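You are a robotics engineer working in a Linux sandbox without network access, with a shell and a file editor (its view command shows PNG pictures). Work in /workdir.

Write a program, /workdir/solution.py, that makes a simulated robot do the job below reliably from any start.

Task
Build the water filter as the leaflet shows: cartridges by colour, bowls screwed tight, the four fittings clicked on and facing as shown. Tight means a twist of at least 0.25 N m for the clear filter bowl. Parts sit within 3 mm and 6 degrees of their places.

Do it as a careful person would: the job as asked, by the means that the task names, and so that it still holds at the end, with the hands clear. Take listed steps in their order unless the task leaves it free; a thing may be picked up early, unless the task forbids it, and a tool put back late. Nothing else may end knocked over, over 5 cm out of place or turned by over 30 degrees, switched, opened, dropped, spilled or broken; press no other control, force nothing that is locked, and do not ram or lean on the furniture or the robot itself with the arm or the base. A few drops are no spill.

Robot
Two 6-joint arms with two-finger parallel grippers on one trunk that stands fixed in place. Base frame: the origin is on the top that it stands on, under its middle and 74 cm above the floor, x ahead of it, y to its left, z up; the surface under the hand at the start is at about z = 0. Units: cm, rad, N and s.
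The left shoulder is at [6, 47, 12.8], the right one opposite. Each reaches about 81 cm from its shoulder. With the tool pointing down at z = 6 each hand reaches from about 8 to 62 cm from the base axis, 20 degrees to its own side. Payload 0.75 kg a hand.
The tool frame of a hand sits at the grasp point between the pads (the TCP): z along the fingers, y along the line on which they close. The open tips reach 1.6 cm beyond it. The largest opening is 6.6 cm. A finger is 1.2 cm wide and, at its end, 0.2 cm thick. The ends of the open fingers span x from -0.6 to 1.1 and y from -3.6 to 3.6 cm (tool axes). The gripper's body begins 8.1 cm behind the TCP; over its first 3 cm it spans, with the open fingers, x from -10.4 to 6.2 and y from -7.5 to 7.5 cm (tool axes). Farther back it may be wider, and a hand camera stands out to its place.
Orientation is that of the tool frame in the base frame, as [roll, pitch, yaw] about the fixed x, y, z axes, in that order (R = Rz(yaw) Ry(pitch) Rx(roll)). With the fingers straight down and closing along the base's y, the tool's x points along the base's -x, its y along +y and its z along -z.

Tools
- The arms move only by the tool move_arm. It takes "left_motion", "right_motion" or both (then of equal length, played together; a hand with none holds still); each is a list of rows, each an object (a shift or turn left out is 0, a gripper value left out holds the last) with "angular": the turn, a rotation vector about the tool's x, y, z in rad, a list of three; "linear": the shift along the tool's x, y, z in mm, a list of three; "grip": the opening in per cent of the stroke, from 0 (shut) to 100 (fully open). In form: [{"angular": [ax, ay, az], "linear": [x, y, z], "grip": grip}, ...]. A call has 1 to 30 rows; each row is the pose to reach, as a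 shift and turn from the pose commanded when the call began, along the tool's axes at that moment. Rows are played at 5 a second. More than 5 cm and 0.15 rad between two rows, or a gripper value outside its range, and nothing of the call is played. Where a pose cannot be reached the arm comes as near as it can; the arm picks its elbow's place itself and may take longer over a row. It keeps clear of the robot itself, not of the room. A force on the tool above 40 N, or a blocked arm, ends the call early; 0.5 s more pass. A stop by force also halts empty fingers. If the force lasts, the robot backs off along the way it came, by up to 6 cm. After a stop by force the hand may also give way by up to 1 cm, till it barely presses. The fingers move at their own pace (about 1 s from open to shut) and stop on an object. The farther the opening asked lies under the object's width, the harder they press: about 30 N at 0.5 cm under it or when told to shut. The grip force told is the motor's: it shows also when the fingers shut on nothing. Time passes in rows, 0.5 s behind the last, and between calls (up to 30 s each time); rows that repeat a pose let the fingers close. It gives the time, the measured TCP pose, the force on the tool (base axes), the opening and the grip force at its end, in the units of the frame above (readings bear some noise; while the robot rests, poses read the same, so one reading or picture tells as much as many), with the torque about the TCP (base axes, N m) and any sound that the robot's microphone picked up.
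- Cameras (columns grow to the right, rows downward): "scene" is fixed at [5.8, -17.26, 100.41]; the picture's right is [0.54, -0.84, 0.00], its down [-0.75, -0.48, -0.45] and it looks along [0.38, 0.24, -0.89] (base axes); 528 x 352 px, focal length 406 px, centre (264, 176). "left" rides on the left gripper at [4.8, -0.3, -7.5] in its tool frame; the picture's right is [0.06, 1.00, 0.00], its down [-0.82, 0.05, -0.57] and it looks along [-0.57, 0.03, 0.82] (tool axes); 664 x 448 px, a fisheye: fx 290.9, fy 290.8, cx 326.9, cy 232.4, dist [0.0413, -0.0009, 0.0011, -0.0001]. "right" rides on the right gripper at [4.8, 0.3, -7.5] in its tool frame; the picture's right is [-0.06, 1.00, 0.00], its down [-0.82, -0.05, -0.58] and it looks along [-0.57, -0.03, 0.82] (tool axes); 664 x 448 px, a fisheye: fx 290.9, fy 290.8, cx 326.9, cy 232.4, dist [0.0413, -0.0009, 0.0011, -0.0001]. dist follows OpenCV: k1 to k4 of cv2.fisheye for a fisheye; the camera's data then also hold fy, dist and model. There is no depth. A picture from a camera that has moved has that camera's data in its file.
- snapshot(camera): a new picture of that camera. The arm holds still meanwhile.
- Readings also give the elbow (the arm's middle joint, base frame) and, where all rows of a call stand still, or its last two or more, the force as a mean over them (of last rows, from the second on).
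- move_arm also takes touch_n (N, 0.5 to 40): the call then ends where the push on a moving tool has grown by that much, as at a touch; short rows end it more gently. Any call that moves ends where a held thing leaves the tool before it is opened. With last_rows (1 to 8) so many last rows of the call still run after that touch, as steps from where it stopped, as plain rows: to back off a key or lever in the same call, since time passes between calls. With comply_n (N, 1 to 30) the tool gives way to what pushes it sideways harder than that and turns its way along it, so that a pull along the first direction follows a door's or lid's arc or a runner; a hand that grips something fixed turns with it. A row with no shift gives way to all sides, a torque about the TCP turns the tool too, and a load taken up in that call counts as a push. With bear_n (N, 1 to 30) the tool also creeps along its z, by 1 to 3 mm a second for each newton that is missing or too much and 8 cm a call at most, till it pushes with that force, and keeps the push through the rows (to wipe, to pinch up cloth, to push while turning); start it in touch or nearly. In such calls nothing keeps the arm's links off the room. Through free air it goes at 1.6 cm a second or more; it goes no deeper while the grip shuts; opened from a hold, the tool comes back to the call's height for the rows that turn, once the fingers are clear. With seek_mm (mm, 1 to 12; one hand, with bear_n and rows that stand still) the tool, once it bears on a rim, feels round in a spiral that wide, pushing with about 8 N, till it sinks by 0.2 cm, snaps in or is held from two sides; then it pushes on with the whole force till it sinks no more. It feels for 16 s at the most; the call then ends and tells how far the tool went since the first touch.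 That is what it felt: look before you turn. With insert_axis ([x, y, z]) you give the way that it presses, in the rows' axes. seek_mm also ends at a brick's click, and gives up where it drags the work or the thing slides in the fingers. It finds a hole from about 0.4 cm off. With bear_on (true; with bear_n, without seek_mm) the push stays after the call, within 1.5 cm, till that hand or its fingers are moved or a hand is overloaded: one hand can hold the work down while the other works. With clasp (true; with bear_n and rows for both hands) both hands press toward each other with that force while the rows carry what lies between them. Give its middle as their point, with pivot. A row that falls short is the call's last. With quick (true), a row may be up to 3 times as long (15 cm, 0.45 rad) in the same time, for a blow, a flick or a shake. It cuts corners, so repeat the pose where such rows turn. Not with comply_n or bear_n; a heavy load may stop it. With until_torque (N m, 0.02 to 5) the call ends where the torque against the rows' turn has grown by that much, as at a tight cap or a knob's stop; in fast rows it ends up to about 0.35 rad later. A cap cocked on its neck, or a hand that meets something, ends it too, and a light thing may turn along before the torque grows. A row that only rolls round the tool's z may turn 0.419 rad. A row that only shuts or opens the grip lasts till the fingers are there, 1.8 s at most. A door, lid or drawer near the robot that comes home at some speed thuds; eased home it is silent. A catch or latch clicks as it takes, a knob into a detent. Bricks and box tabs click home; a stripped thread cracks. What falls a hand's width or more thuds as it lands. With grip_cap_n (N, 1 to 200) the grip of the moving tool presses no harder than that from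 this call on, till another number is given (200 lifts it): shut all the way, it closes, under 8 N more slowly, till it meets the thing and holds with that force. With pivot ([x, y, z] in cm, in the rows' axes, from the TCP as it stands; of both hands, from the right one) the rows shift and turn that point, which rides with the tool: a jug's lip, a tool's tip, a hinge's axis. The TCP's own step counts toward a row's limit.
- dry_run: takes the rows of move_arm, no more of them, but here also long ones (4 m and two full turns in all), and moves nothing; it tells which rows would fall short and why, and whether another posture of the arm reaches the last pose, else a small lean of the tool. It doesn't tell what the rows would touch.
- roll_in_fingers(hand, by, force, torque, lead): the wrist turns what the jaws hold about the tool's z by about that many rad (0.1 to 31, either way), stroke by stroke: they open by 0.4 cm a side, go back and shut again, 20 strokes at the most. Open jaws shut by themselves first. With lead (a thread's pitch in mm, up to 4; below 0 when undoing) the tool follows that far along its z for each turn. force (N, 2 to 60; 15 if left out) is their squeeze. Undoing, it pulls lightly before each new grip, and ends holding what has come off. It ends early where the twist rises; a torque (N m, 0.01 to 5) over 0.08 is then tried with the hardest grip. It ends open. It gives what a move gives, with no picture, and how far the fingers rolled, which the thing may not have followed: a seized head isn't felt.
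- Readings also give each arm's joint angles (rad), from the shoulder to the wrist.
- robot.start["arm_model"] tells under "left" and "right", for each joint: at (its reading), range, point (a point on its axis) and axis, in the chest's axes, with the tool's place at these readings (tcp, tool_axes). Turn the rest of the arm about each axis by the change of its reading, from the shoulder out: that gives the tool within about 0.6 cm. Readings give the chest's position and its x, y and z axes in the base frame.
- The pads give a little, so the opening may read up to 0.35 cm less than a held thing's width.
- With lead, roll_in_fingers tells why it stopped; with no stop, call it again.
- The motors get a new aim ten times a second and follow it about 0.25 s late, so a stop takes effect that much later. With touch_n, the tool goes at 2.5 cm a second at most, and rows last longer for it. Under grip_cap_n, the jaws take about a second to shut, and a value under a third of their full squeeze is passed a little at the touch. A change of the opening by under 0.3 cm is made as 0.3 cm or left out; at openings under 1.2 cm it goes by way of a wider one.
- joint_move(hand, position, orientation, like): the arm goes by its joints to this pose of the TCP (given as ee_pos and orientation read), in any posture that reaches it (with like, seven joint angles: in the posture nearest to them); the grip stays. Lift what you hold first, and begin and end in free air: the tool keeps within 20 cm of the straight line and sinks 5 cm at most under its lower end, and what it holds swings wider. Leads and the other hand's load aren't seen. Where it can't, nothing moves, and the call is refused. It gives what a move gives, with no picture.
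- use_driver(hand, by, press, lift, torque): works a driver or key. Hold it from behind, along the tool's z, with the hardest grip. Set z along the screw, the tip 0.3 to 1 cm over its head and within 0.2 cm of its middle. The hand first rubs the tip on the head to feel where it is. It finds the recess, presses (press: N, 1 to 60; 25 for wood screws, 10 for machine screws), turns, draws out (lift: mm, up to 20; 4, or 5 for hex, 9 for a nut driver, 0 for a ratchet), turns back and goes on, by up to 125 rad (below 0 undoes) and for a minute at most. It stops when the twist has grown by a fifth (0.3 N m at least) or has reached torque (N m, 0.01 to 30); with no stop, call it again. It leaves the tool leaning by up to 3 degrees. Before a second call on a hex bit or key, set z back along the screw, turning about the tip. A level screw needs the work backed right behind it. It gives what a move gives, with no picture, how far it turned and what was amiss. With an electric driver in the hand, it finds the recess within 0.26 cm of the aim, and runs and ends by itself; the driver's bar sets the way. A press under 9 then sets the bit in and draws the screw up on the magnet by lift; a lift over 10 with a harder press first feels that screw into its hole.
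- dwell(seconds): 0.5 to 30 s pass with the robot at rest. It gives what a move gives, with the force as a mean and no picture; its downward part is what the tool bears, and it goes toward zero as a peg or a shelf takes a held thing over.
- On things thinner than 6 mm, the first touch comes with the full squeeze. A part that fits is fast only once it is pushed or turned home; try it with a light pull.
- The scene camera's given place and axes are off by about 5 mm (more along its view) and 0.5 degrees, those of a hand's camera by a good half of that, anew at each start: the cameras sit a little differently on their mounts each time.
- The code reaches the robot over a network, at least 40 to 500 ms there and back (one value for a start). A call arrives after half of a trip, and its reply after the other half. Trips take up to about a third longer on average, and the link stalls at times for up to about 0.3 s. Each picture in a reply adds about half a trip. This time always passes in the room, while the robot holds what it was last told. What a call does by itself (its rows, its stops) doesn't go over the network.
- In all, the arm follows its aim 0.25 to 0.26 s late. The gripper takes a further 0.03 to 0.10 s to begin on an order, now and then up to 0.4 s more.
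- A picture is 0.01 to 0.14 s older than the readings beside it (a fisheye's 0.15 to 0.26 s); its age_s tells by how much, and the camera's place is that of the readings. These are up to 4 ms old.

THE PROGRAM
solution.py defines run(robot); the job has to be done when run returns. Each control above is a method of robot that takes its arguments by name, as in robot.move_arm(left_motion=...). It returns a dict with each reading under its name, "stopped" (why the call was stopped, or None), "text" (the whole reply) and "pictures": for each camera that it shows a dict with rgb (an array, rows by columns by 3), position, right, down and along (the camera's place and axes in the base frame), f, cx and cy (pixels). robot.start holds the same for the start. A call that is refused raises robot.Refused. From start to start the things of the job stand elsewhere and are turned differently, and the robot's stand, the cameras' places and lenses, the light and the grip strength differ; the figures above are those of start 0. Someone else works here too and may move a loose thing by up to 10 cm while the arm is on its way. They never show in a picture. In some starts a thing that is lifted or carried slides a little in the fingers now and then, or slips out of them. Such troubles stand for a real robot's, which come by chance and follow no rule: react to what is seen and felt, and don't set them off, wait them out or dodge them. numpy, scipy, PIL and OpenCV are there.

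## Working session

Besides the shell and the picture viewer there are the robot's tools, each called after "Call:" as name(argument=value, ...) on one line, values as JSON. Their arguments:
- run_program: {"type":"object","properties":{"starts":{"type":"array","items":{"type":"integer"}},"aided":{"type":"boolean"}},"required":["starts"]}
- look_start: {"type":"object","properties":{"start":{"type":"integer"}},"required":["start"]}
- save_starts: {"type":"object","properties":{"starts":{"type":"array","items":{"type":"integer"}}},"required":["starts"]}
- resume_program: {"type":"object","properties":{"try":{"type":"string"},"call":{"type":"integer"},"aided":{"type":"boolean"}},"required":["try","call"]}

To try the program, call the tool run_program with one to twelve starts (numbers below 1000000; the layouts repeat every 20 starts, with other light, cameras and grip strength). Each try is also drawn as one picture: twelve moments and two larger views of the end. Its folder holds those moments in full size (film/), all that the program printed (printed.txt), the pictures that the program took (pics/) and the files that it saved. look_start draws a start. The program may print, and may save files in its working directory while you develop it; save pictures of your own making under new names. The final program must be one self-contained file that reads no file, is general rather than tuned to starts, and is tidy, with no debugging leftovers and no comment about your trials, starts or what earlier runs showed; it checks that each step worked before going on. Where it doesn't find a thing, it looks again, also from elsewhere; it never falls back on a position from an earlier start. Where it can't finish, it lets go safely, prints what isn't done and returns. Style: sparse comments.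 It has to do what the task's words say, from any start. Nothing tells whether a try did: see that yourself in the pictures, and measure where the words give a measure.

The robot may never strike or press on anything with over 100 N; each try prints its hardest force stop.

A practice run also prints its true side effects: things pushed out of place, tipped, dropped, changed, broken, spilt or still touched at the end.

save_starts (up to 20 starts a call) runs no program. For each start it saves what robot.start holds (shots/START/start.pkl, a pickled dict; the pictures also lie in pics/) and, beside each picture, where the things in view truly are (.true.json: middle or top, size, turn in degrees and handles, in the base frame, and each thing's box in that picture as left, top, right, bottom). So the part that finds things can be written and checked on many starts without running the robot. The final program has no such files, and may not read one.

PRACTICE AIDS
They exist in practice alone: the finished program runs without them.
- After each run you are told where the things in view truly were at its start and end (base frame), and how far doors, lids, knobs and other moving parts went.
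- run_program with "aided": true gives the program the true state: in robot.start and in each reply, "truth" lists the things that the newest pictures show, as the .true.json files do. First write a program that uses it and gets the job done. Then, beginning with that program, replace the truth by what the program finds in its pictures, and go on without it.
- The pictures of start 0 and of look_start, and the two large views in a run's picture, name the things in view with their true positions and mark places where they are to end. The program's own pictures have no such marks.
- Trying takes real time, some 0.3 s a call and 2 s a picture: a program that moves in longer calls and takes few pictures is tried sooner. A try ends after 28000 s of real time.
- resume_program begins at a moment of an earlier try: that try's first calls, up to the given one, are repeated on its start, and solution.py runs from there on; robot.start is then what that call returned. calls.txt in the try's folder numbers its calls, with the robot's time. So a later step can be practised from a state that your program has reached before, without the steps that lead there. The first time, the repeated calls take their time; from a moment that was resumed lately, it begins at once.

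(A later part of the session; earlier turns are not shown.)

```bash
cd /workdir && ls && wc -l src/*
```

```text
dev
pics
runs
shots
solution.py
src
start0
v
   81 src/a_geom.py
  341 src/b_vision.py
  159 src/c_parts.py
   68 src/d_chain.py
  212 src/e_arm.py
  192 src/f_bench.py
  124 src/g_job.py
  173 src/h_hands.py
  237 src/i_job.py
 1587 total
```

```bash
cd /workdir && cat src/a_geom.py src/b_vision.py src/c_parts.py
```

```text
from collections import namedtuple
from contextlib import suppress
from itertools import product

import cv2
import numpy as np
from scipy.spatial import ConvexHull
from scipy.spatial.transform import Rotation

X, Y, Z = np.eye(3)


def turn(w):
    return cv2.Rodrigues(np.array(w, float))[0]


def turn_of(R):
    return Rotation.from_matrix(R).as_rotvec()


def frame(p=(0, 0, 0), R=np.eye(3)):
    T = np.eye(4)
    T[:3, :3], T[:3, 3] = R, p
    return T


def inv(T):
    return frame(-T[:3, :3].T @ T[:3, 3], T[:3, :3].T)


def carry(T, P):
    return np.asarray(P, float) @ T[:3, :3].T + T[:3, 3]


def carry_each(poses, P):
    return P @ poses[..., :3, :3].swapaxes(-1, -2) + poses[..., None, :3, 3]


def twist(x, about=(0, 0, 0)):
    """Shift x[:3] and turn x[3:6] about a point."""
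    R = turn(x[3:6])
    return frame(x[:3] + about - R @ about, R)


def lengths(v):
    return np.linalg.norm(v, axis=-1)


def unit(v):
    return v / (lengths(v)[..., None] + 1e-12)


def norm(v):
    return float(np.linalg.norm(v))


def gap(T, goal):
    """The shift and turn from one pose to another, in the axes they are given in."""
    return np.r_[goal[:3, 3] - T[:3, 3], turn_of(goal[:3, :3] @ T[:3, :3].T)]


def upright(p, yaw=0.0):
    return frame(p, turn(Z * yaw))


def raised(T, by):
    return T + np.multiply.outer(by, frame(Z) - frame())


def pointing(heading, lean):
    """The tool's axes with the fingers down, leaning toward a heading with the camera beneath."""
    return turn(Z * heading) @ turn(-Y * lean) @ np.diag([-1.0, 1, -1])


def heading_of(T):
    """Where a part or a hand faces, in degrees, going by its y axis."""
    return np.degrees(np.arctan2(-T[..., 0, 1], T[..., 1, 1]))


def tilt_of(T):
    return np.degrees(np.arccos(np.clip(T[..., 2, 2], -1, 1)))


class Solid:
    """A convex piece of one colour."""

    def __init__(self, points, colour=None, weight=1.0):
        hull = ConvexHull(points)
        self.colour, self.weight = colour, weight
        self.points = hull.points[hull.vertices]
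        self.centre = (self.points.min(0) + self.points.max(0)) / 2
        self.radius = np.linalg.norm(self.points - self.centre, axis=1).max()
        self.planes, face = np.unique(hull.equations.round(6), axis=0, return_inverse=True)
        face = face.ravel()
        f, k = np.nonzero(face[:, None] < face[hull.neighbors])
        self.faces = np.c_[face[f], face[hull.neighbors[f, k]]]
        self.a = hull.points[hull.simplices[f, (k + 1) % 3]]
        self.b = hull.points[hull.simplices[f, (k + 2) % 3]]

    def outline(self, eye, step):
        """Points on the silhouette, `step` radians apart, with their outward normals."""
        front = self.planes[:, :3] @ eye + self.planes[:, 3] > 0
        rim = front[self.faces[:, 0]] != front[self.faces[:, 1]]
        a, b = self.a[rim], self.b[rim]
        n = np.cross(a - eye, b - eye)
        span = np.arctan2(np.linalg.norm(n, axis=1), np.sum((a - eye) * (b - eye), axis=1))
        n = unit(n) * np.sign(n @ (eye - self.centre))[:, None]
        run = np.cumsum(span)
        at = np.arange(step / 2, span.sum(), max(step, span.sum() / 160))
        i = np.searchsorted(run, at)
        return b[i] + (a[i] - b[i]) * ((run[i] - at) / span[i])[:, None], n[i]

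    def hit(self, eye, rays):
        """Distance along each ray at which it enters the piece."""
        depth = np.full(len(rays), np.inf)
        to = self.centre - eye
        near = np.nonzero(to @ to - np.maximum(rays @ to, 0) ** 2 < self.radius ** 2)[0]
        slope = rays[near] @ self.planes[:, :3].T + 1e-12
        t = -(self.planes[:, :3] @ eye + self.planes[:, 3]) / slope
        enter = np.where(slope < 0, t, 0).max(1)
        through = enter < np.where(slope > 0, t, np.inf).min(1)
        depth[near[through]] = enter[through]
        return depth


def lathe(profile, colour=None, at=(0, 0, 0), axis=Z, weight=1.0, sides=32):
    """A convex solid of revolution from (radius, height) pairs."""
    u = unit(np.cross(axis, X if abs(axis[0]) < 0.9 else Y))
    a = np.arange(sides)[:, None] * 2 * np.pi / sides
    circle = np.cos(a) * u + np.sin(a) * np.cross(axis, u)
    return Solid(np.vstack([circle * r + axis * h + at for r, h in profile]), colour, weight)


def block(low, high, colour=None, bevel=0.0, weight=1.0):
    """A box; a bevel rounds its edges."""
    signs = np.array([[x, y, z] for x in (-1, 1) for y in (-1, 1) for z in (-1, 1)])
    middle, half = np.add(low, high) / 2, np.subtract(high, low) / 2 - bevel
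    ball = unit(np.array([[x, y, z] for x in (0, 1) for y in (0, 1) for z in (0, 1)][1:], float))
    return Solid(np.vstack([middle + s * (half + bevel * ball) for s in signs]), colour, weight)


class Tube:
    """A round bar along a path."""

    def __init__(self, path, radius, colour, weight=1.0):
        run = np.r_[0, np.cumsum(np.linalg.norm(np.diff(path, axis=0), axis=1))]
        at = np.arange(0, run[-1], radius / 2)
        self.path = np.array([np.interp(at, run, c) for c in np.transpose(path)]).T
        self.along = unit(np.gradient(self.path, axis=0))
        self.radius, self.colour, self.weight = radius, colour, weight
        self.points = np.vstack([self.path[::4] + side * radius * axis for axis in (X, Y, Z) for side in (1, -1)])

    def outline(self, eye, step):
        run = np.cumsum(np.linalg.norm(np.gradient(unit(self.path - eye), axis=0), axis=1))
        i = np.unique(np.searchsorted(run, np.arange(0, run[-1], step)))
        path = self.path[i]
        across = unit(np.cross(self.along[i], path - eye))
        back = self.radius * (eye - path) / np.sum((eye - path) ** 2, axis=1, keepdims=True)
        n = unit(np.vstack([back + across, back - across]))
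        return np.vstack([path, path]) + self.radius * n, n

    def hit(self, eye, rays):
        to = self.path - eye
        ahead = rays @ to.T
        inside = self.radius ** 2 - np.sum(to ** 2, axis=1) + ahead ** 2
        return np.where((inside > 0) & (ahead > 0), ahead - np.sqrt(np.abs(inside)), np.inf).min(1)


COLOURS = {
    'red': (lambda r, g, b: r - np.maximum(g, b), 0.5),
    'blue': (lambda r, g, b: b - r, 0.45),
    'band': (lambda r, g, b: b - r, 0.2),
    'yellow': (lambda r, g, b: (r + g) / 2 - b, 0.35),
    'green': (lambda r, g, b: g - r, 0.25),
    'dark': (lambda r, g, b: -np.maximum(np.maximum(r, g), b), None),
    'mirror': (lambda r, g, b: -g, None),
    'white': (lambda r, g, b: 1.5 * np.minimum(np.minimum(r, g), b), None),
    'glass': (lambda r, g, b: 2 * (b - r), None),
    'grey': (lambda r, g, b: 5 * (r + b - 2 * g), None),
    'chrome': (lambda r, g, b: g, None),
}
FAINT = {'glass': 1.5, 'grey': 1.0, 'chrome': 2.5}  # for these, any contrast counts as an edge


def gradient(picture, blur):
    picture = cv2.GaussianBlur(picture, (0, 0), blur)
    return np.dstack([cv2.Sobel(picture, cv2.CV_32F, *d) for d in ((1, 0), (0, 1))])


def busy(light):
    """Where a picture is full of highlights, as it is on chrome."""
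    share = np.clip(2.5 * np.linalg.norm(gradient(light, 0.8), axis=2) - 0.25, 0, 1)
    for step, size in ((cv2.MORPH_CLOSE, 5), (cv2.MORPH_OPEN, 7), (cv2.MORPH_ERODE, 3)):
        share = cv2.morphologyEx(share, step, cv2.getStructuringElement(cv2.MORPH_ELLIPSE, (size, size)))
    return share


def sample(picture, uv):
    uv = uv.astype(np.float32)
    return cv2.remap(picture, uv[..., 0], uv[..., 1], cv2.INTER_LINEAR, borderMode=cv2.BORDER_REPLICATE)


class View:
    """A picture with its camera; `read` is the camera's pose as the robot tells it."""

    def __init__(self, picture):
        self.rgb = np.asarray(picture['rgb'], np.float32)
        self.size = np.array(self.rgb.shape[1::-1])
        axes = np.array([picture[k] for k in ('right', 'down', 'along')], float).T
        self.read = frame(picture['position'], Rotation.from_matrix(axes).as_matrix())
        self.f = np.array([picture['f'], picture.get('fy', picture['f'])])
        self.c = np.array([picture['cx'], picture['cy']]) - 0.5
        self.dist = picture.get('dist')
        self.fisheye = picture.get('model') == 'fisheye'
        self.slopes, self.busy = {}, busy(self.shade('chrome'))

    def bend(self, angle):
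        if not self.fisheye:
            return np.tan(np.minimum(angle, 1.5))
        return angle * np.polyval(np.r_[self.dist[::-1], 1], angle ** 2)

    def pixel(self, P):
        off = np.hypot(P[..., 0], P[..., 1]) + 1e-12
        return P[..., :2] * (self.bend(np.arctan2(off, P[..., 2])) / off)[..., None] * self.f + self.c

    def ray(self, uv):
        xy = (np.asarray(uv, float) - self.c) / self.f
        table = np.linspace(0, 1.5, 600)
        angle = np.interp(np.linalg.norm(xy, axis=-1), self.bend(table), table)[..., None]
        return np.concatenate([unit(xy) * np.sin(angle), np.cos(angle)], axis=-1)

    def inside(self, uv, margin=4):
        ok = np.all((uv > margin) & (uv < self.size - 1 - margin), axis=-1)
        return ok & (np.linalg.norm(uv - self.c, axis=-1) < self.size[0] / 2 - 8) if self.fisheye else ok

    def shade(self, colour, rgb=None):
        """How much each pixel is of a colour."""
        rgb = np.log((self.rgb if rgb is None else rgb) + 12)
        return COLOURS[colour][0](rgb[..., 0], rgb[..., 1], rgb[..., 2])

    def slope(self, colour):
        """The blurred gradient of a colour."""
        if colour not in self.slopes:
            shade, least = 0.4 * self.busy if colour == 'chrome' else self.shade(colour), COLOURS[colour][1]
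            self.slopes[colour] = gradient(np.clip(shade, 0.3 * least, 1.5 * least) if least else shade, 1.8)
        return self.slopes[colour]


def first_hit(scene, rays):
    """For rays of the camera: the depth and colour of the first piece of the scene they meet."""
    depth, colour = np.full(len(rays), np.inf), np.full(len(rays), '', object)
    for pieces, T in scene:
        eye, local = inv(T)[:3, 3], rays @ T[:3, :3]
        for piece in pieces:
            d = piece.hit(eye, local)
            nearer = d < depth
            depth[nearer], colour[nearer] = d[nearer], piece.colour
    return depth, colour


class Edges:
    """The visible outline of a model at pose T in the camera's frame."""

    def __init__(self, view, pieces, T, others=(), spacing=3.0):
        self.view = view
        eye = inv(T)[:3, 3]
        found = [(*p.outline(eye, spacing / view.f[0]), i) for i, p in enumerate(pieces) if p.colour and p.weight]
        P, N = np.vstack([f[0] for f in found]), np.vstack([f[1] for f in found])
        index = np.concatenate([np.full(len(f[0]), f[2]) for f in found])
        colour = np.array([p.colour for p in pieces], object)[index]
        Pc, Nc = carry(T, P), N @ T[:3, :3].T
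        uv, depth = view.pixel(Pc), np.linalg.norm(Pc, axis=1)
        scene = [(pieces, T), *others]
        _, colour_in = first_hit(scene, unit(unit(Pc) - 2 * Nc / view.f[0]))
        depth_on, _ = first_hit(scene, unit(unit(Pc) + 0.3 * Nc / view.f[0]))
        depth_out, colour_out = first_hit(scene, unit(unit(Pc) + 3 * Nc / view.f[0]))
        seen = view.inside(uv) & (colour_in == colour) & (colour_out != colour) & (depth_on > depth - 0.05)
        seen &= (depth_out > depth) | (np.not_equal(colour_out, None) & (depth_out > depth - 0.5))
        seen &= (colour != 'glass') | (colour_out != 'band')
        along = view.pixel(Pc + 0.01 * unit(np.cross(Pc, Nc))) - uv
        normal = unit(along[:, ::-1] * [1, -1])
        normal *= np.sign(np.sum(normal * (view.pixel(Pc + 0.01 * Nc) - uv), axis=1))[:, None]
        self.P, self.uv, self.normal = P[seen], uv[seen], normal[seen]
        self.colour, self.index = colour[seen], index[seen]
        self.weight = np.array([p.weight for p in pieces])[self.index]

    def response(self, uv, reach):
        """Strength of an edge of the right kind at whole pixels along each normal."""
        steps = np.arange(-reach - 2, reach + 3)
        line = uv[:, None] + steps[:, None] * self.normal[:, None]
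        side = self.normal[:, None, ::-1] * [1, -1]
        rgb = sum(sample(self.view.rgb, line + k * side) for k in (-1, 0, 1)) / 3
        change = np.linalg.norm(rgb[:, 2:] - rgb[:, :-2], axis=2)
        score = np.zeros((len(uv), 2 * reach + 1))
        for colour in set(self.colour):
            mine = self.colour == colour
            shade, least = self.view.shade(colour, rgb[mine]), COLOURS[colour][1]
            score[mine] = shade[:, :-4] - shade[:, 4:]
            if colour == 'grey':
                change[mine] = 0.6 * change[mine] + 70 * np.maximum(shade[:, :-2] - shade[:, 2:], 0)
            if colour in FAINT:
                light = np.log(rgb[mine] + 12)
                contrast = FAINT[colour] * np.abs(light[:, :-4] - light[:, 4:]).max(2)
                score[mine] = contrast + np.maximum(score[mine], 0)
            if colour == 'chrome':
                outside = sample(self.view.busy, line[mine, 4:] + 2 * self.normal[mine, None])
                score[mine] = np.minimum(contrast, 0.6) * (1 - 0.85 * outside)
            if least:
                score[mine] *= np.clip(2 * shade[:, :-4] / least - 1, 0, 1) * np.clip(1.5 - shade[:, 4:] / np.maximum(shade[:, :-4], 0.01), 0.5, 1)
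        return np.clip(score, 0, 0.6) * self.view.inside(line[:, 2:-2], 2), change

    def search(self, reach):
        """Looks along each normal for the edge; keeps its pixel and how sure it is."""
        score, change = self.response(self.uv, reach)
        left, mid, right = change[:, :-2], change[:, 1:-1], change[:, 2:]
        offset = np.arange(-reach, reach + 1)
        peak = score * (mid >= left) * (mid > right) * np.clip(mid / 12, 0, 1) * (mid / (mid.max(1, keepdims=True) + 1e-6)) ** 0.3
        i, k = np.arange(len(score)), np.argmax(peak * np.exp(-0.5 * (offset / reach) ** 2), axis=1)
        fine = 0.5 * (left[i, k] - right[i, k]) / np.minimum(left[i, k] - 2 * mid[i, k] + right[i, k], -1e-6)
        self.found = self.uv + (offset[k] + np.clip(fine, -0.5, 0.5))[:, None] * self.normal
        self.sure = np.clip((peak[i, k] - 0.08) / 0.2, 0, 1)

    def tinted(self):
        """Where a piece that has no hue shows one."""
        hue = np.ptp(np.log(sample(self.view.rgb, (self.uv - 3 * self.normal)[None])[0] + 12), axis=1)
        return (hue > 0.45) & np.isin(self.colour, ('dark', 'white', 'grey'))

    def pixels(self, T):
        return self.view.pixel(carry(T, self.P))

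    def misfit(self, T):
        return np.sum((self.pixels(T) - self.found) * self.normal, axis=1)

    def support(self, uv):
        """For each of many placings of the outline: the share of it that lies on edges."""
        uv, score = uv.astype(np.float32), np.zeros(len(uv))
        for colour in set(self.colour):
            mine = self.colour == colour
            slope = cv2.remap(self.view.slope(colour), uv[:, mine, 0], uv[:, mine, 1], cv2.INTER_NEAREST)
            fall = -np.sum(slope * self.normal[mine], axis=2)
            score += np.clip(2.5 * fall, 0, 1) @ self.weight[mine]
        return score / (self.weight.sum() + 5)


class Fit:
    """Lays a model on a picture's edges.

    place(x) is its pose in the camera's frame, for `size` unknowns x of unit spread;
    others(T) lists what else is in view when it stands at T.
    """

    def __init__(self, view, pieces, place, size, others):
        self.place = place

        def edges(spacing):
            T = place(self.x)
            return Edges(view, pieces, T, others(T), spacing)

        results = []
        for rough in (True, False):
            self.x, self.cov = np.zeros(size), np.eye(size)
            if rough:
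                self.scatter(edges(5.0))
            for reach in (6, 4, 3, 2):
                outline = edges(3.0)
                if len(outline.P) < 10:
                    break
                self.refine(outline, reach)
            good = np.zeros(len(outline.P), bool)
            if len(good) >= 10:
                good = (np.abs(outline.misfit(place(self.x))) < 1.2) & (outline.sure > 0.3) & ~outline.tinted()
            count = good @ outline.weight
            results.append((count / max(outline.weight.sum(), 1), count, self.x, self.cov, outline, good))
            if results[-1][0] > 0.85:
                break
        self.share, self.count, self.x, self.cov, self.edges, self.good = max(results, key=lambda r: r[0] * r[1])

    def slopes(self, measure):
        now = measure(self.place(self.x))
        return now, np.array([measure(self.place(self.x + 1e-3 * d)) - now for d in np.eye(len(self.x))]) / 1e-3

    def scatter(self, edges):
        """Tries many placings along the unknowns that move the outline most."""
        if len(edges.P) < 6:
            return
        uv, J = self.slopes(edges.pixels)
        ways, size, _ = np.linalg.svd(J.reshape(len(J), -1), full_matrices=False)
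        ways = ways[:, size > 0.7 * np.sqrt(len(uv))]
        J, best, random = np.tensordot(ways.T, J, 1), np.zeros((1, ways.shape[1])), np.random.default_rng(0)
        for scale, count in ((1.3, 4000), (0.35, 1500), (0.12, 800)):
            tries = best[random.integers(len(best), size=count)] + scale * random.normal(size=(count, len(J)))
            tries = np.vstack([best, tries])
            score = edges.support(uv + np.tensordot(tries, J, 1)) - 0.004 * np.sum(tries ** 2, axis=1)
            best = tries[np.argsort(-score)[:20]]
        self.x = ways @ best[0]

    def refine(self, edges, reach):
        edges.search(reach)
        r, J = self.slopes(edges.misfit)
        step, least = np.zeros(len(J)), max(0.6, reach / 4)
        for width in np.geomspace(reach, least, 6):
            w = edges.sure * edges.weight / (1 + ((r + step @ J) / width) ** 2) ** 2 / (2 * least) ** 2
            self.cov = np.linalg.inv((J * w) @ J.T + np.eye(len(J)))
            step = -self.cov @ (J @ (w * r) + self.x)
        self.x = self.x + step


def scan(view, camera, pieces, cells, size, others):
    """The best supported pose in each cell of a level grid, the best first."""
    found = []
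    for cell in cells:
        T = inv(camera) @ cell
        if not view.inside(view.pixel(T[:3, 3]), 0):
            continue
        edges = Edges(view, pieces, T, others, spacing=4.0)
        if len(edges.P) < 12:
            continue
        steps = np.linspace(-size / 2, size / 2, int(size * view.f[0] / norm(T[:3, 3]) / 3) + 2)
        shifts = np.array([[x, y, 0] for x in steps for y in steps])
        score = edges.support(view.pixel(carry(T, edges.P) + (shifts @ camera[:3, :3])[:, None]))
        found.append((score.max(), frame(shifts[score.argmax()]) @ cell))
    return sorted(found, key=lambda f: -f[0])
class Grip:
    """Where a part is taken: the pads close on `width` at `point`, and the tips go `dip` beyond it.

    The hand comes from one of the `sides`. With one of the `leans` it can take the part straight to its seat;
    the `spare` ones serve to move it about on the mat.
    """

    def __init__(self, point, width, dip, sides=range(-180, 180, 10), leans=range(0, 51, 5), spare=range(-130, 131, 10), wall=0.0):
        self.point, self.width, self.dip, self.leans = np.array(point, float), width, dip, leans
        self.wall = wall  # how far to the side of the point the pads close
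        self.opening = min(STROKE, width + (1.3 if wall else 1.8))
        self.pieces, self.play = None, np.array([1, 0.4, 1, 0.12, 0.3, 0.12])  # how it shows and shifts in the fingers
        self.ways = np.array(list(product(sides, sorted({*leans, *spare}))))
        self.poses, self.seating = np.array([self.hand(*way) for way in self.ways]), np.isin(self.ways[:, 1], leans)

    def hand(self, side, lean):
        """The hand's pose in the part's frame."""
        R, slant = pointing(np.radians(side), np.radians(lean)), np.radians(min(abs(lean), 50))
        depth = max(1.55 - (self.dip - 0.5 * np.sin(slant)) / np.cos(slant), 0.3)
        return frame(self.point - R @ [0.25 + 0.13 * depth, -self.wall, depth], R)


class Kind:
    """A sort of part. Its frame stands under its middle, with x away from the robot when it is fitted."""

    def __init__(self, name, pieces, posts, grips=(), ups=(Z,), rest=frame(), stand=(), mouth=1.3,
                 faces=False, squeeze=200, pushes=(6,), pushed_at=None, clarity=0.55):
        self.name, self.pieces, self.grips, self.faces = name, pieces, grips, faces
        self.posts = np.array(posts, float)  # upright cylinders round it: x, y, radius, top
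        self.stand = np.array(stand, float).reshape(-1, 4)  # the same for what it rests on in the kit
        self.rest = rest  # how it stands in the kit
        self.ups = unit(np.array(ups, float))  # the directions that can point up when it has fallen
        self.mouth = mouth  # how high over its seat it meets what takes it
        self.squeeze, self.pushes = squeeze, pushes  # the forces with which it is held and pushed on
        self.clarity = clarity  # the share of its outline that has to be seen
        self.points = np.vstack([piece.points for piece in pieces])
        self.middle = (self.points.min(0) + self.points.max(0)) / 2
        self.top = self.points[:, 2].max()
        self.pushed_at = pushed_at or (self.top, 0)  # the height and the opening at which fingertips push it home

    def heights(self, T):
        z = carry(T, self.points)[:, 2]
        return z.min(), z.max()

    def laid(self, R, spot):
        """Its pose when it is turned by R and touches down with its middle over a spot."""
        return frame(spot - R @ self.middle * [1, 1, 0] - Z * self.heights(frame(R=R))[0], R)

    def falls(self):
        """The ways in which it can lie."""
        for up in self.ups:
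            R = turn(unit(np.cross(up, Z) + 1e-6 * Y) * np.arccos(up[2]))
            count = 1 if abs(up[2]) == 1 and not self.faces else 18
            yield from (turn(Z * 2 * np.pi * k / count) @ R for k in range(count))


def cartridge(colour, name):
    return Kind(name + ' cartridge', [
        lathe([(1.84, 0), (1.84, 0.62)], 'white', weight=0.3),
        lathe([(1.8, 0.62), (1.8, 7.2)], colour),
        lathe([(1.84, 7.2), (1.84, 7.8)], 'white'),
        lathe([(0.6, 7.8), (0.6, 7.81)], 'dark'),
    ], [(0, 0, 1.85, 7.8)], [Grip((0, 0, 6.2), 3.62, 1.5), Grip((0, 0, 3), 3.62, 1.5, leans=(), spare=ACROSS)], (Z, X),
        mouth=1.9, pushes=(6, 12, 20, 28), pushed_at=(7.8, 2.0))


STROKE = 6.6
CIRCLE = np.array([[np.cos(a), np.sin(a), 0] for a in np.linspace(0, 2 * np.pi, 49)])
ARCH = CIRCLE[:25, [0, 2, 1]]
NECK = np.vstack([2.2 * Z, 2.3 * ARCH[:13] + [-2.3, 0, 8.4], 1.5 * ARCH[12:] + [-3.73, 0, 9.2], [-5.23, 0, 8]])
PEG = [(0, 0, 0.45, 1.3)]
FRONT, FLANK, ANY_LEAN = (0, 180), (-90, 90), sorted(range(-50, 51, 5), key=abs)
ACROSS = (-110, -90, -70, 70, 90, 110)
FOOT = Grip((0, 0, 0.8), 1.96, 0.9, range(-180, 180, 30), (), (-130, -110, -90, 90, 110, 130))

RING = Kind('seal ring', [
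    Tube(2.62 * CIRCLE + 0.24 * Z, 0.24, 'red'),
], [(0, 0, 2.9, 0.5)], [Grip((0, 0, 0.24), 0.48, 0.7, spare=range(-50, 0, 10), wall=2.62)], rest=frame(0.74 * Z),
    mouth=1.45, squeeze=10, stand=[(x, y, 0.3, 0.74) for x in np.linspace(-2.8, 2.8, 12) for y in (-0.8, 0.8)])
CARTRIDGES = {'yellow': cartridge('yellow', 'yellow'), 'dark': cartridge('dark', 'black'), 'green': cartridge('green', 'green')}
PLUG = Kind('end plug', [
    lathe([(0.45, 0), (0.55, 0.2), (0.55, 1.04)], 'blue', weight=0.3),
    lathe([(1.49, 1.04), (1.49, 1.32), (1.41, 1.4)], 'blue'),
    lathe([(0.79, 1.4), (0.79, 2.3), (0.69, 2.4)], 'blue'),
], [(0, 0, 1.5, 2.4)], [Grip((0, 0, 2.0), 1.58, 0.5), Grip((0, 0, 1.2), 2.98, 0.8, leans=())],
    (Z, (0.74, 0, 0.67), (0.82, 0, -0.57), -Z), frame(0.1 * Z), [(0, 0, 1, 1.14)], 1.1, pushes=(6, 12, 20, 28))
BOWL = Kind('bowl', [
    lathe([(2.9, 0), (2.9, 2.0)], 'band', sides=48),
    lathe([(2.75, 2.0), (2.7, 9.03), (2.4, 9.51), (1.7, 9.72)], 'glass', sides=48),
], [(0, 0, 2.9, 9.6)], [Grip((0, 0, 8.0), 5.4, 1.3, leans=range(0, 36, 5)), Grip((0, 0, 4), 5.4, 1.3, leans=(), spare=ACROSS)],
    (Z, X, -Z), mouth=9.5)
ELBOW = Kind('inlet elbow', [
    lathe([(0.98, 0), (0.98, 2.92), (0.7, 3.2)], 'grey'),
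    lathe([(0.8, 0), (0.8, 2.6)], 'grey', 2.4 * Z, Y),
    lathe([(0.64, 2.6), (0.64, 2.9)], 'blue', 2.4 * Z, Y),
], [(0, 0, 1, 3.2), (0, 2.0, 0.9, 3.2)], [Grip((0, 0.8, 2.4), 3.6, 1.2, FRONT, ANY_LEAN), FOOT],
    (Z, X, -X), stand=PEG, faces=True)
GAUGE = Kind('gauge', [
    lathe([(0.98, 0), (0.98, 2.1)], 'dark'),
    lathe([(1.56, 0.81), (1.69, 0.68), (1.69, -0.66), (1.56, -0.79)], 'dark', 3.7 * Z, X),
    lathe([(1.49, -0.79), (1.49, -0.84)], 'white', 3.7 * Z, X),
], [(0, 0.8, 1, 5.4), (0, -0.8, 1, 5.4)],
    [Grip((0, 0, 3.7), 3.38, 1.2, FRONT, ANY_LEAN), Grip((0, 0, 3.7), 1.65, 1.2, FLANK, ()), FOOT],
    (Z, X, -X, (0, 1, 0.2), (0, -1, 0.2)), stand=PEG, faces=True)
LEVER = Kind('lever', [
    lathe([(0.975, 0), (0.975, 2.14)], 'red'),
    block((-3.4, -0.49, 2.0), (0.9, 0.49, 3.0), 'red', 0.29),
], [(0, 0, 1, 3), (-2.4, 0, 1, 3)],
    [Grip((0, 0, 1.5), 1.95, 1.0, FRONT, ANY_LEAN), Grip((-1.22, 0, 2.5), 4.33, 0.8, FLANK, ()), FOOT],
    (Z, (0.14, 1, 0), (0.14, -1, 0), -Z), stand=PEG, faces=True)
SPOUT = Kind('spout', [
    lathe([(0.98, 0), (0.98, 2.1)]),
    lathe([(0.91, 2.1), (0.91, 2.2)], 'mirror', weight=3),  # its shoulder mirrors the gripper
    Tube(NECK, 0.41, 'chrome'),
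], [(0, 0, 1, 11.2), (-2.6, 0, 1, 11.2), (-5.2, 0, 1, 11.2)],
    [Grip((-0.25, 0, 3.75), 0.94, 1.3, (180,), (-5, -10, -15), ()),
     Grip((0, 0, 4.5), 0.94, 0.8, FLANK, (-50, -45, 45, 50), [*range(-130, -30, 10), *range(40, 131, 10)]), FOOT],
    ((0, 1, 0.06), (0, -1, 0.06)), frame(0.1 * Z, turn((0.005, -0.097, -0.015))), PEG,
    faces=True, pushes=(3,), pushed_at=(2.2, 2.7), clarity=0.45)
SPOUT.grips[0].pieces = [*SPOUT.pieces[:2], Tube(NECK, 0.47, None)]
SPOUT.grips[0].play = np.array([1, 0.15, 0.3, 0.01, 0.01, 0.01])

SLAB = 2.6
SOCKETS = [np.array([2.4, y, SLAB]) for y in (8.6, 0, -8.6)]
PINS = {kind: np.array([-4.41, y, SLAB]) for kind, y in ((ELBOW, 11.6), (GAUGE, 4.3), (LEVER, -4.3), (SPOUT, -11.6))}
BASE = Kind('base', [
    block((-6.4, -13.8, 0.25), (6.4, 13.8, SLAB), 'white', 0.35, 0.5),
    *[block(s + [-5.007, -1.293, -0.01], s + [-3.313, 1.293, 0.01], c) for s, c in zip(SOCKETS, CARTRIDGES)],
    *[lathe([(0.487, 0), (0.487, 1.08), (0.365, 1.29)], 'yellow', p) for p in PINS.values()],
    *[lathe([(2.3, 0), (2.3, 1.4)], 'white', s, weight=0) for s in SOCKETS],
    *[lathe([(1.94, 1.415), (1.94, 1.425)], 'dark', s, weight=0.4) for s in SOCKETS],
], [(x, y, 3.4, SLAB) for x in (-3.5, 3.5) for y in np.linspace(-11, 11, 6)]
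    + [(*s[:2], 2.3, SLAB + 1.9) for s in SOCKETS] + [(*p[:2], 0.5, SLAB + 1.3) for p in PINS.values()])

STEPS = [
    *[(RING, frame(SOCKETS[k]), f'socket {k + 1}') for k in (2, 1, 0)],
    *[(list(CARTRIDGES.values())[k], frame(SOCKETS[k]), f'socket {k + 1}') for k in (2, 1, 0)],
    *[(PLUG, frame(SOCKETS[k] + 6.82 * Z), f'cartridge {k + 1}') for k in (2, 1, 0)],
    *[(BOWL, frame(SOCKETS[k] + 0.4 * Z), f'socket {k + 1}') for k in (0, 1, 2)],
    *[(kind, frame(PINS[kind]), 'its pin') for kind in (GAUGE, ELBOW, LEVER, SPOUT)],
]

FINGER = [
    (np.array([[0.945, 0.03, 1.552], [0.915, 0.18, 1.5], [-0.049, -0.007, 1.465], [1.692, 2.073, -2.5],
               [-1.47, 0.381, -2.5], [2.0, 0.15, -2.5], [-1.17, 1.2, -2.5]]), 'dark'),
    (np.array([[2.3, 0.1, -2.2], [2.0, 2.2, -2.2], [-1.5, 0.25, -2.2], [3.4, 0.1, -5.2], [-2.8, 0.55, -5.4],
               [3.4, 2.6, -5.2], [2.2, 2.6, -8], [-2.8, 0.55, -8], [-2.8, 2.6, -8], [2.2, 0.5, -8]]), None),
]
TIP = np.array([(x, y, z) for y in (0, 0.25) for x, z in ((0.95, 1.55), (0.6, 1.52), (0.3, 1.5), (-0.05, 1.47), (1.05, 1.15),
                                                          (-0.2, 1.07), (1.15, 0.75), (-0.35, 0.67), (1.35, 0), (-0.6, 0))])
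SHANK = np.vstack([FINGER[0][0][3:], FINGER[1][0]])
HOUSING = np.array([(x, y, -8.1) for x in (-2.2, 2.2) for y in np.linspace(-7.5, 7.5, 9)]
                   + [(x, y, z) for x, z in ((6.2, -8.3), (5.2, -7.2)) for y in (-1, 1)]
                   + [(x, y, z) for x, z in ((-10.4, -12), (-8.8, -10.5), (-6, -11), (-3.5, -9.3), (2.6, -12), (2.6, -16))
                      for y in (-2.4, 0, 2.4)] + [(x, y, z) for x in (-3.5, 3.5) for y in (-3.5, 3.5) for z in (-20, -24)])


def fingers(opening):
    return [Solid((points + Y * opening / 2) * [1, side, 1], colour) for side in (1, -1) for points, colour in FINGER]
```

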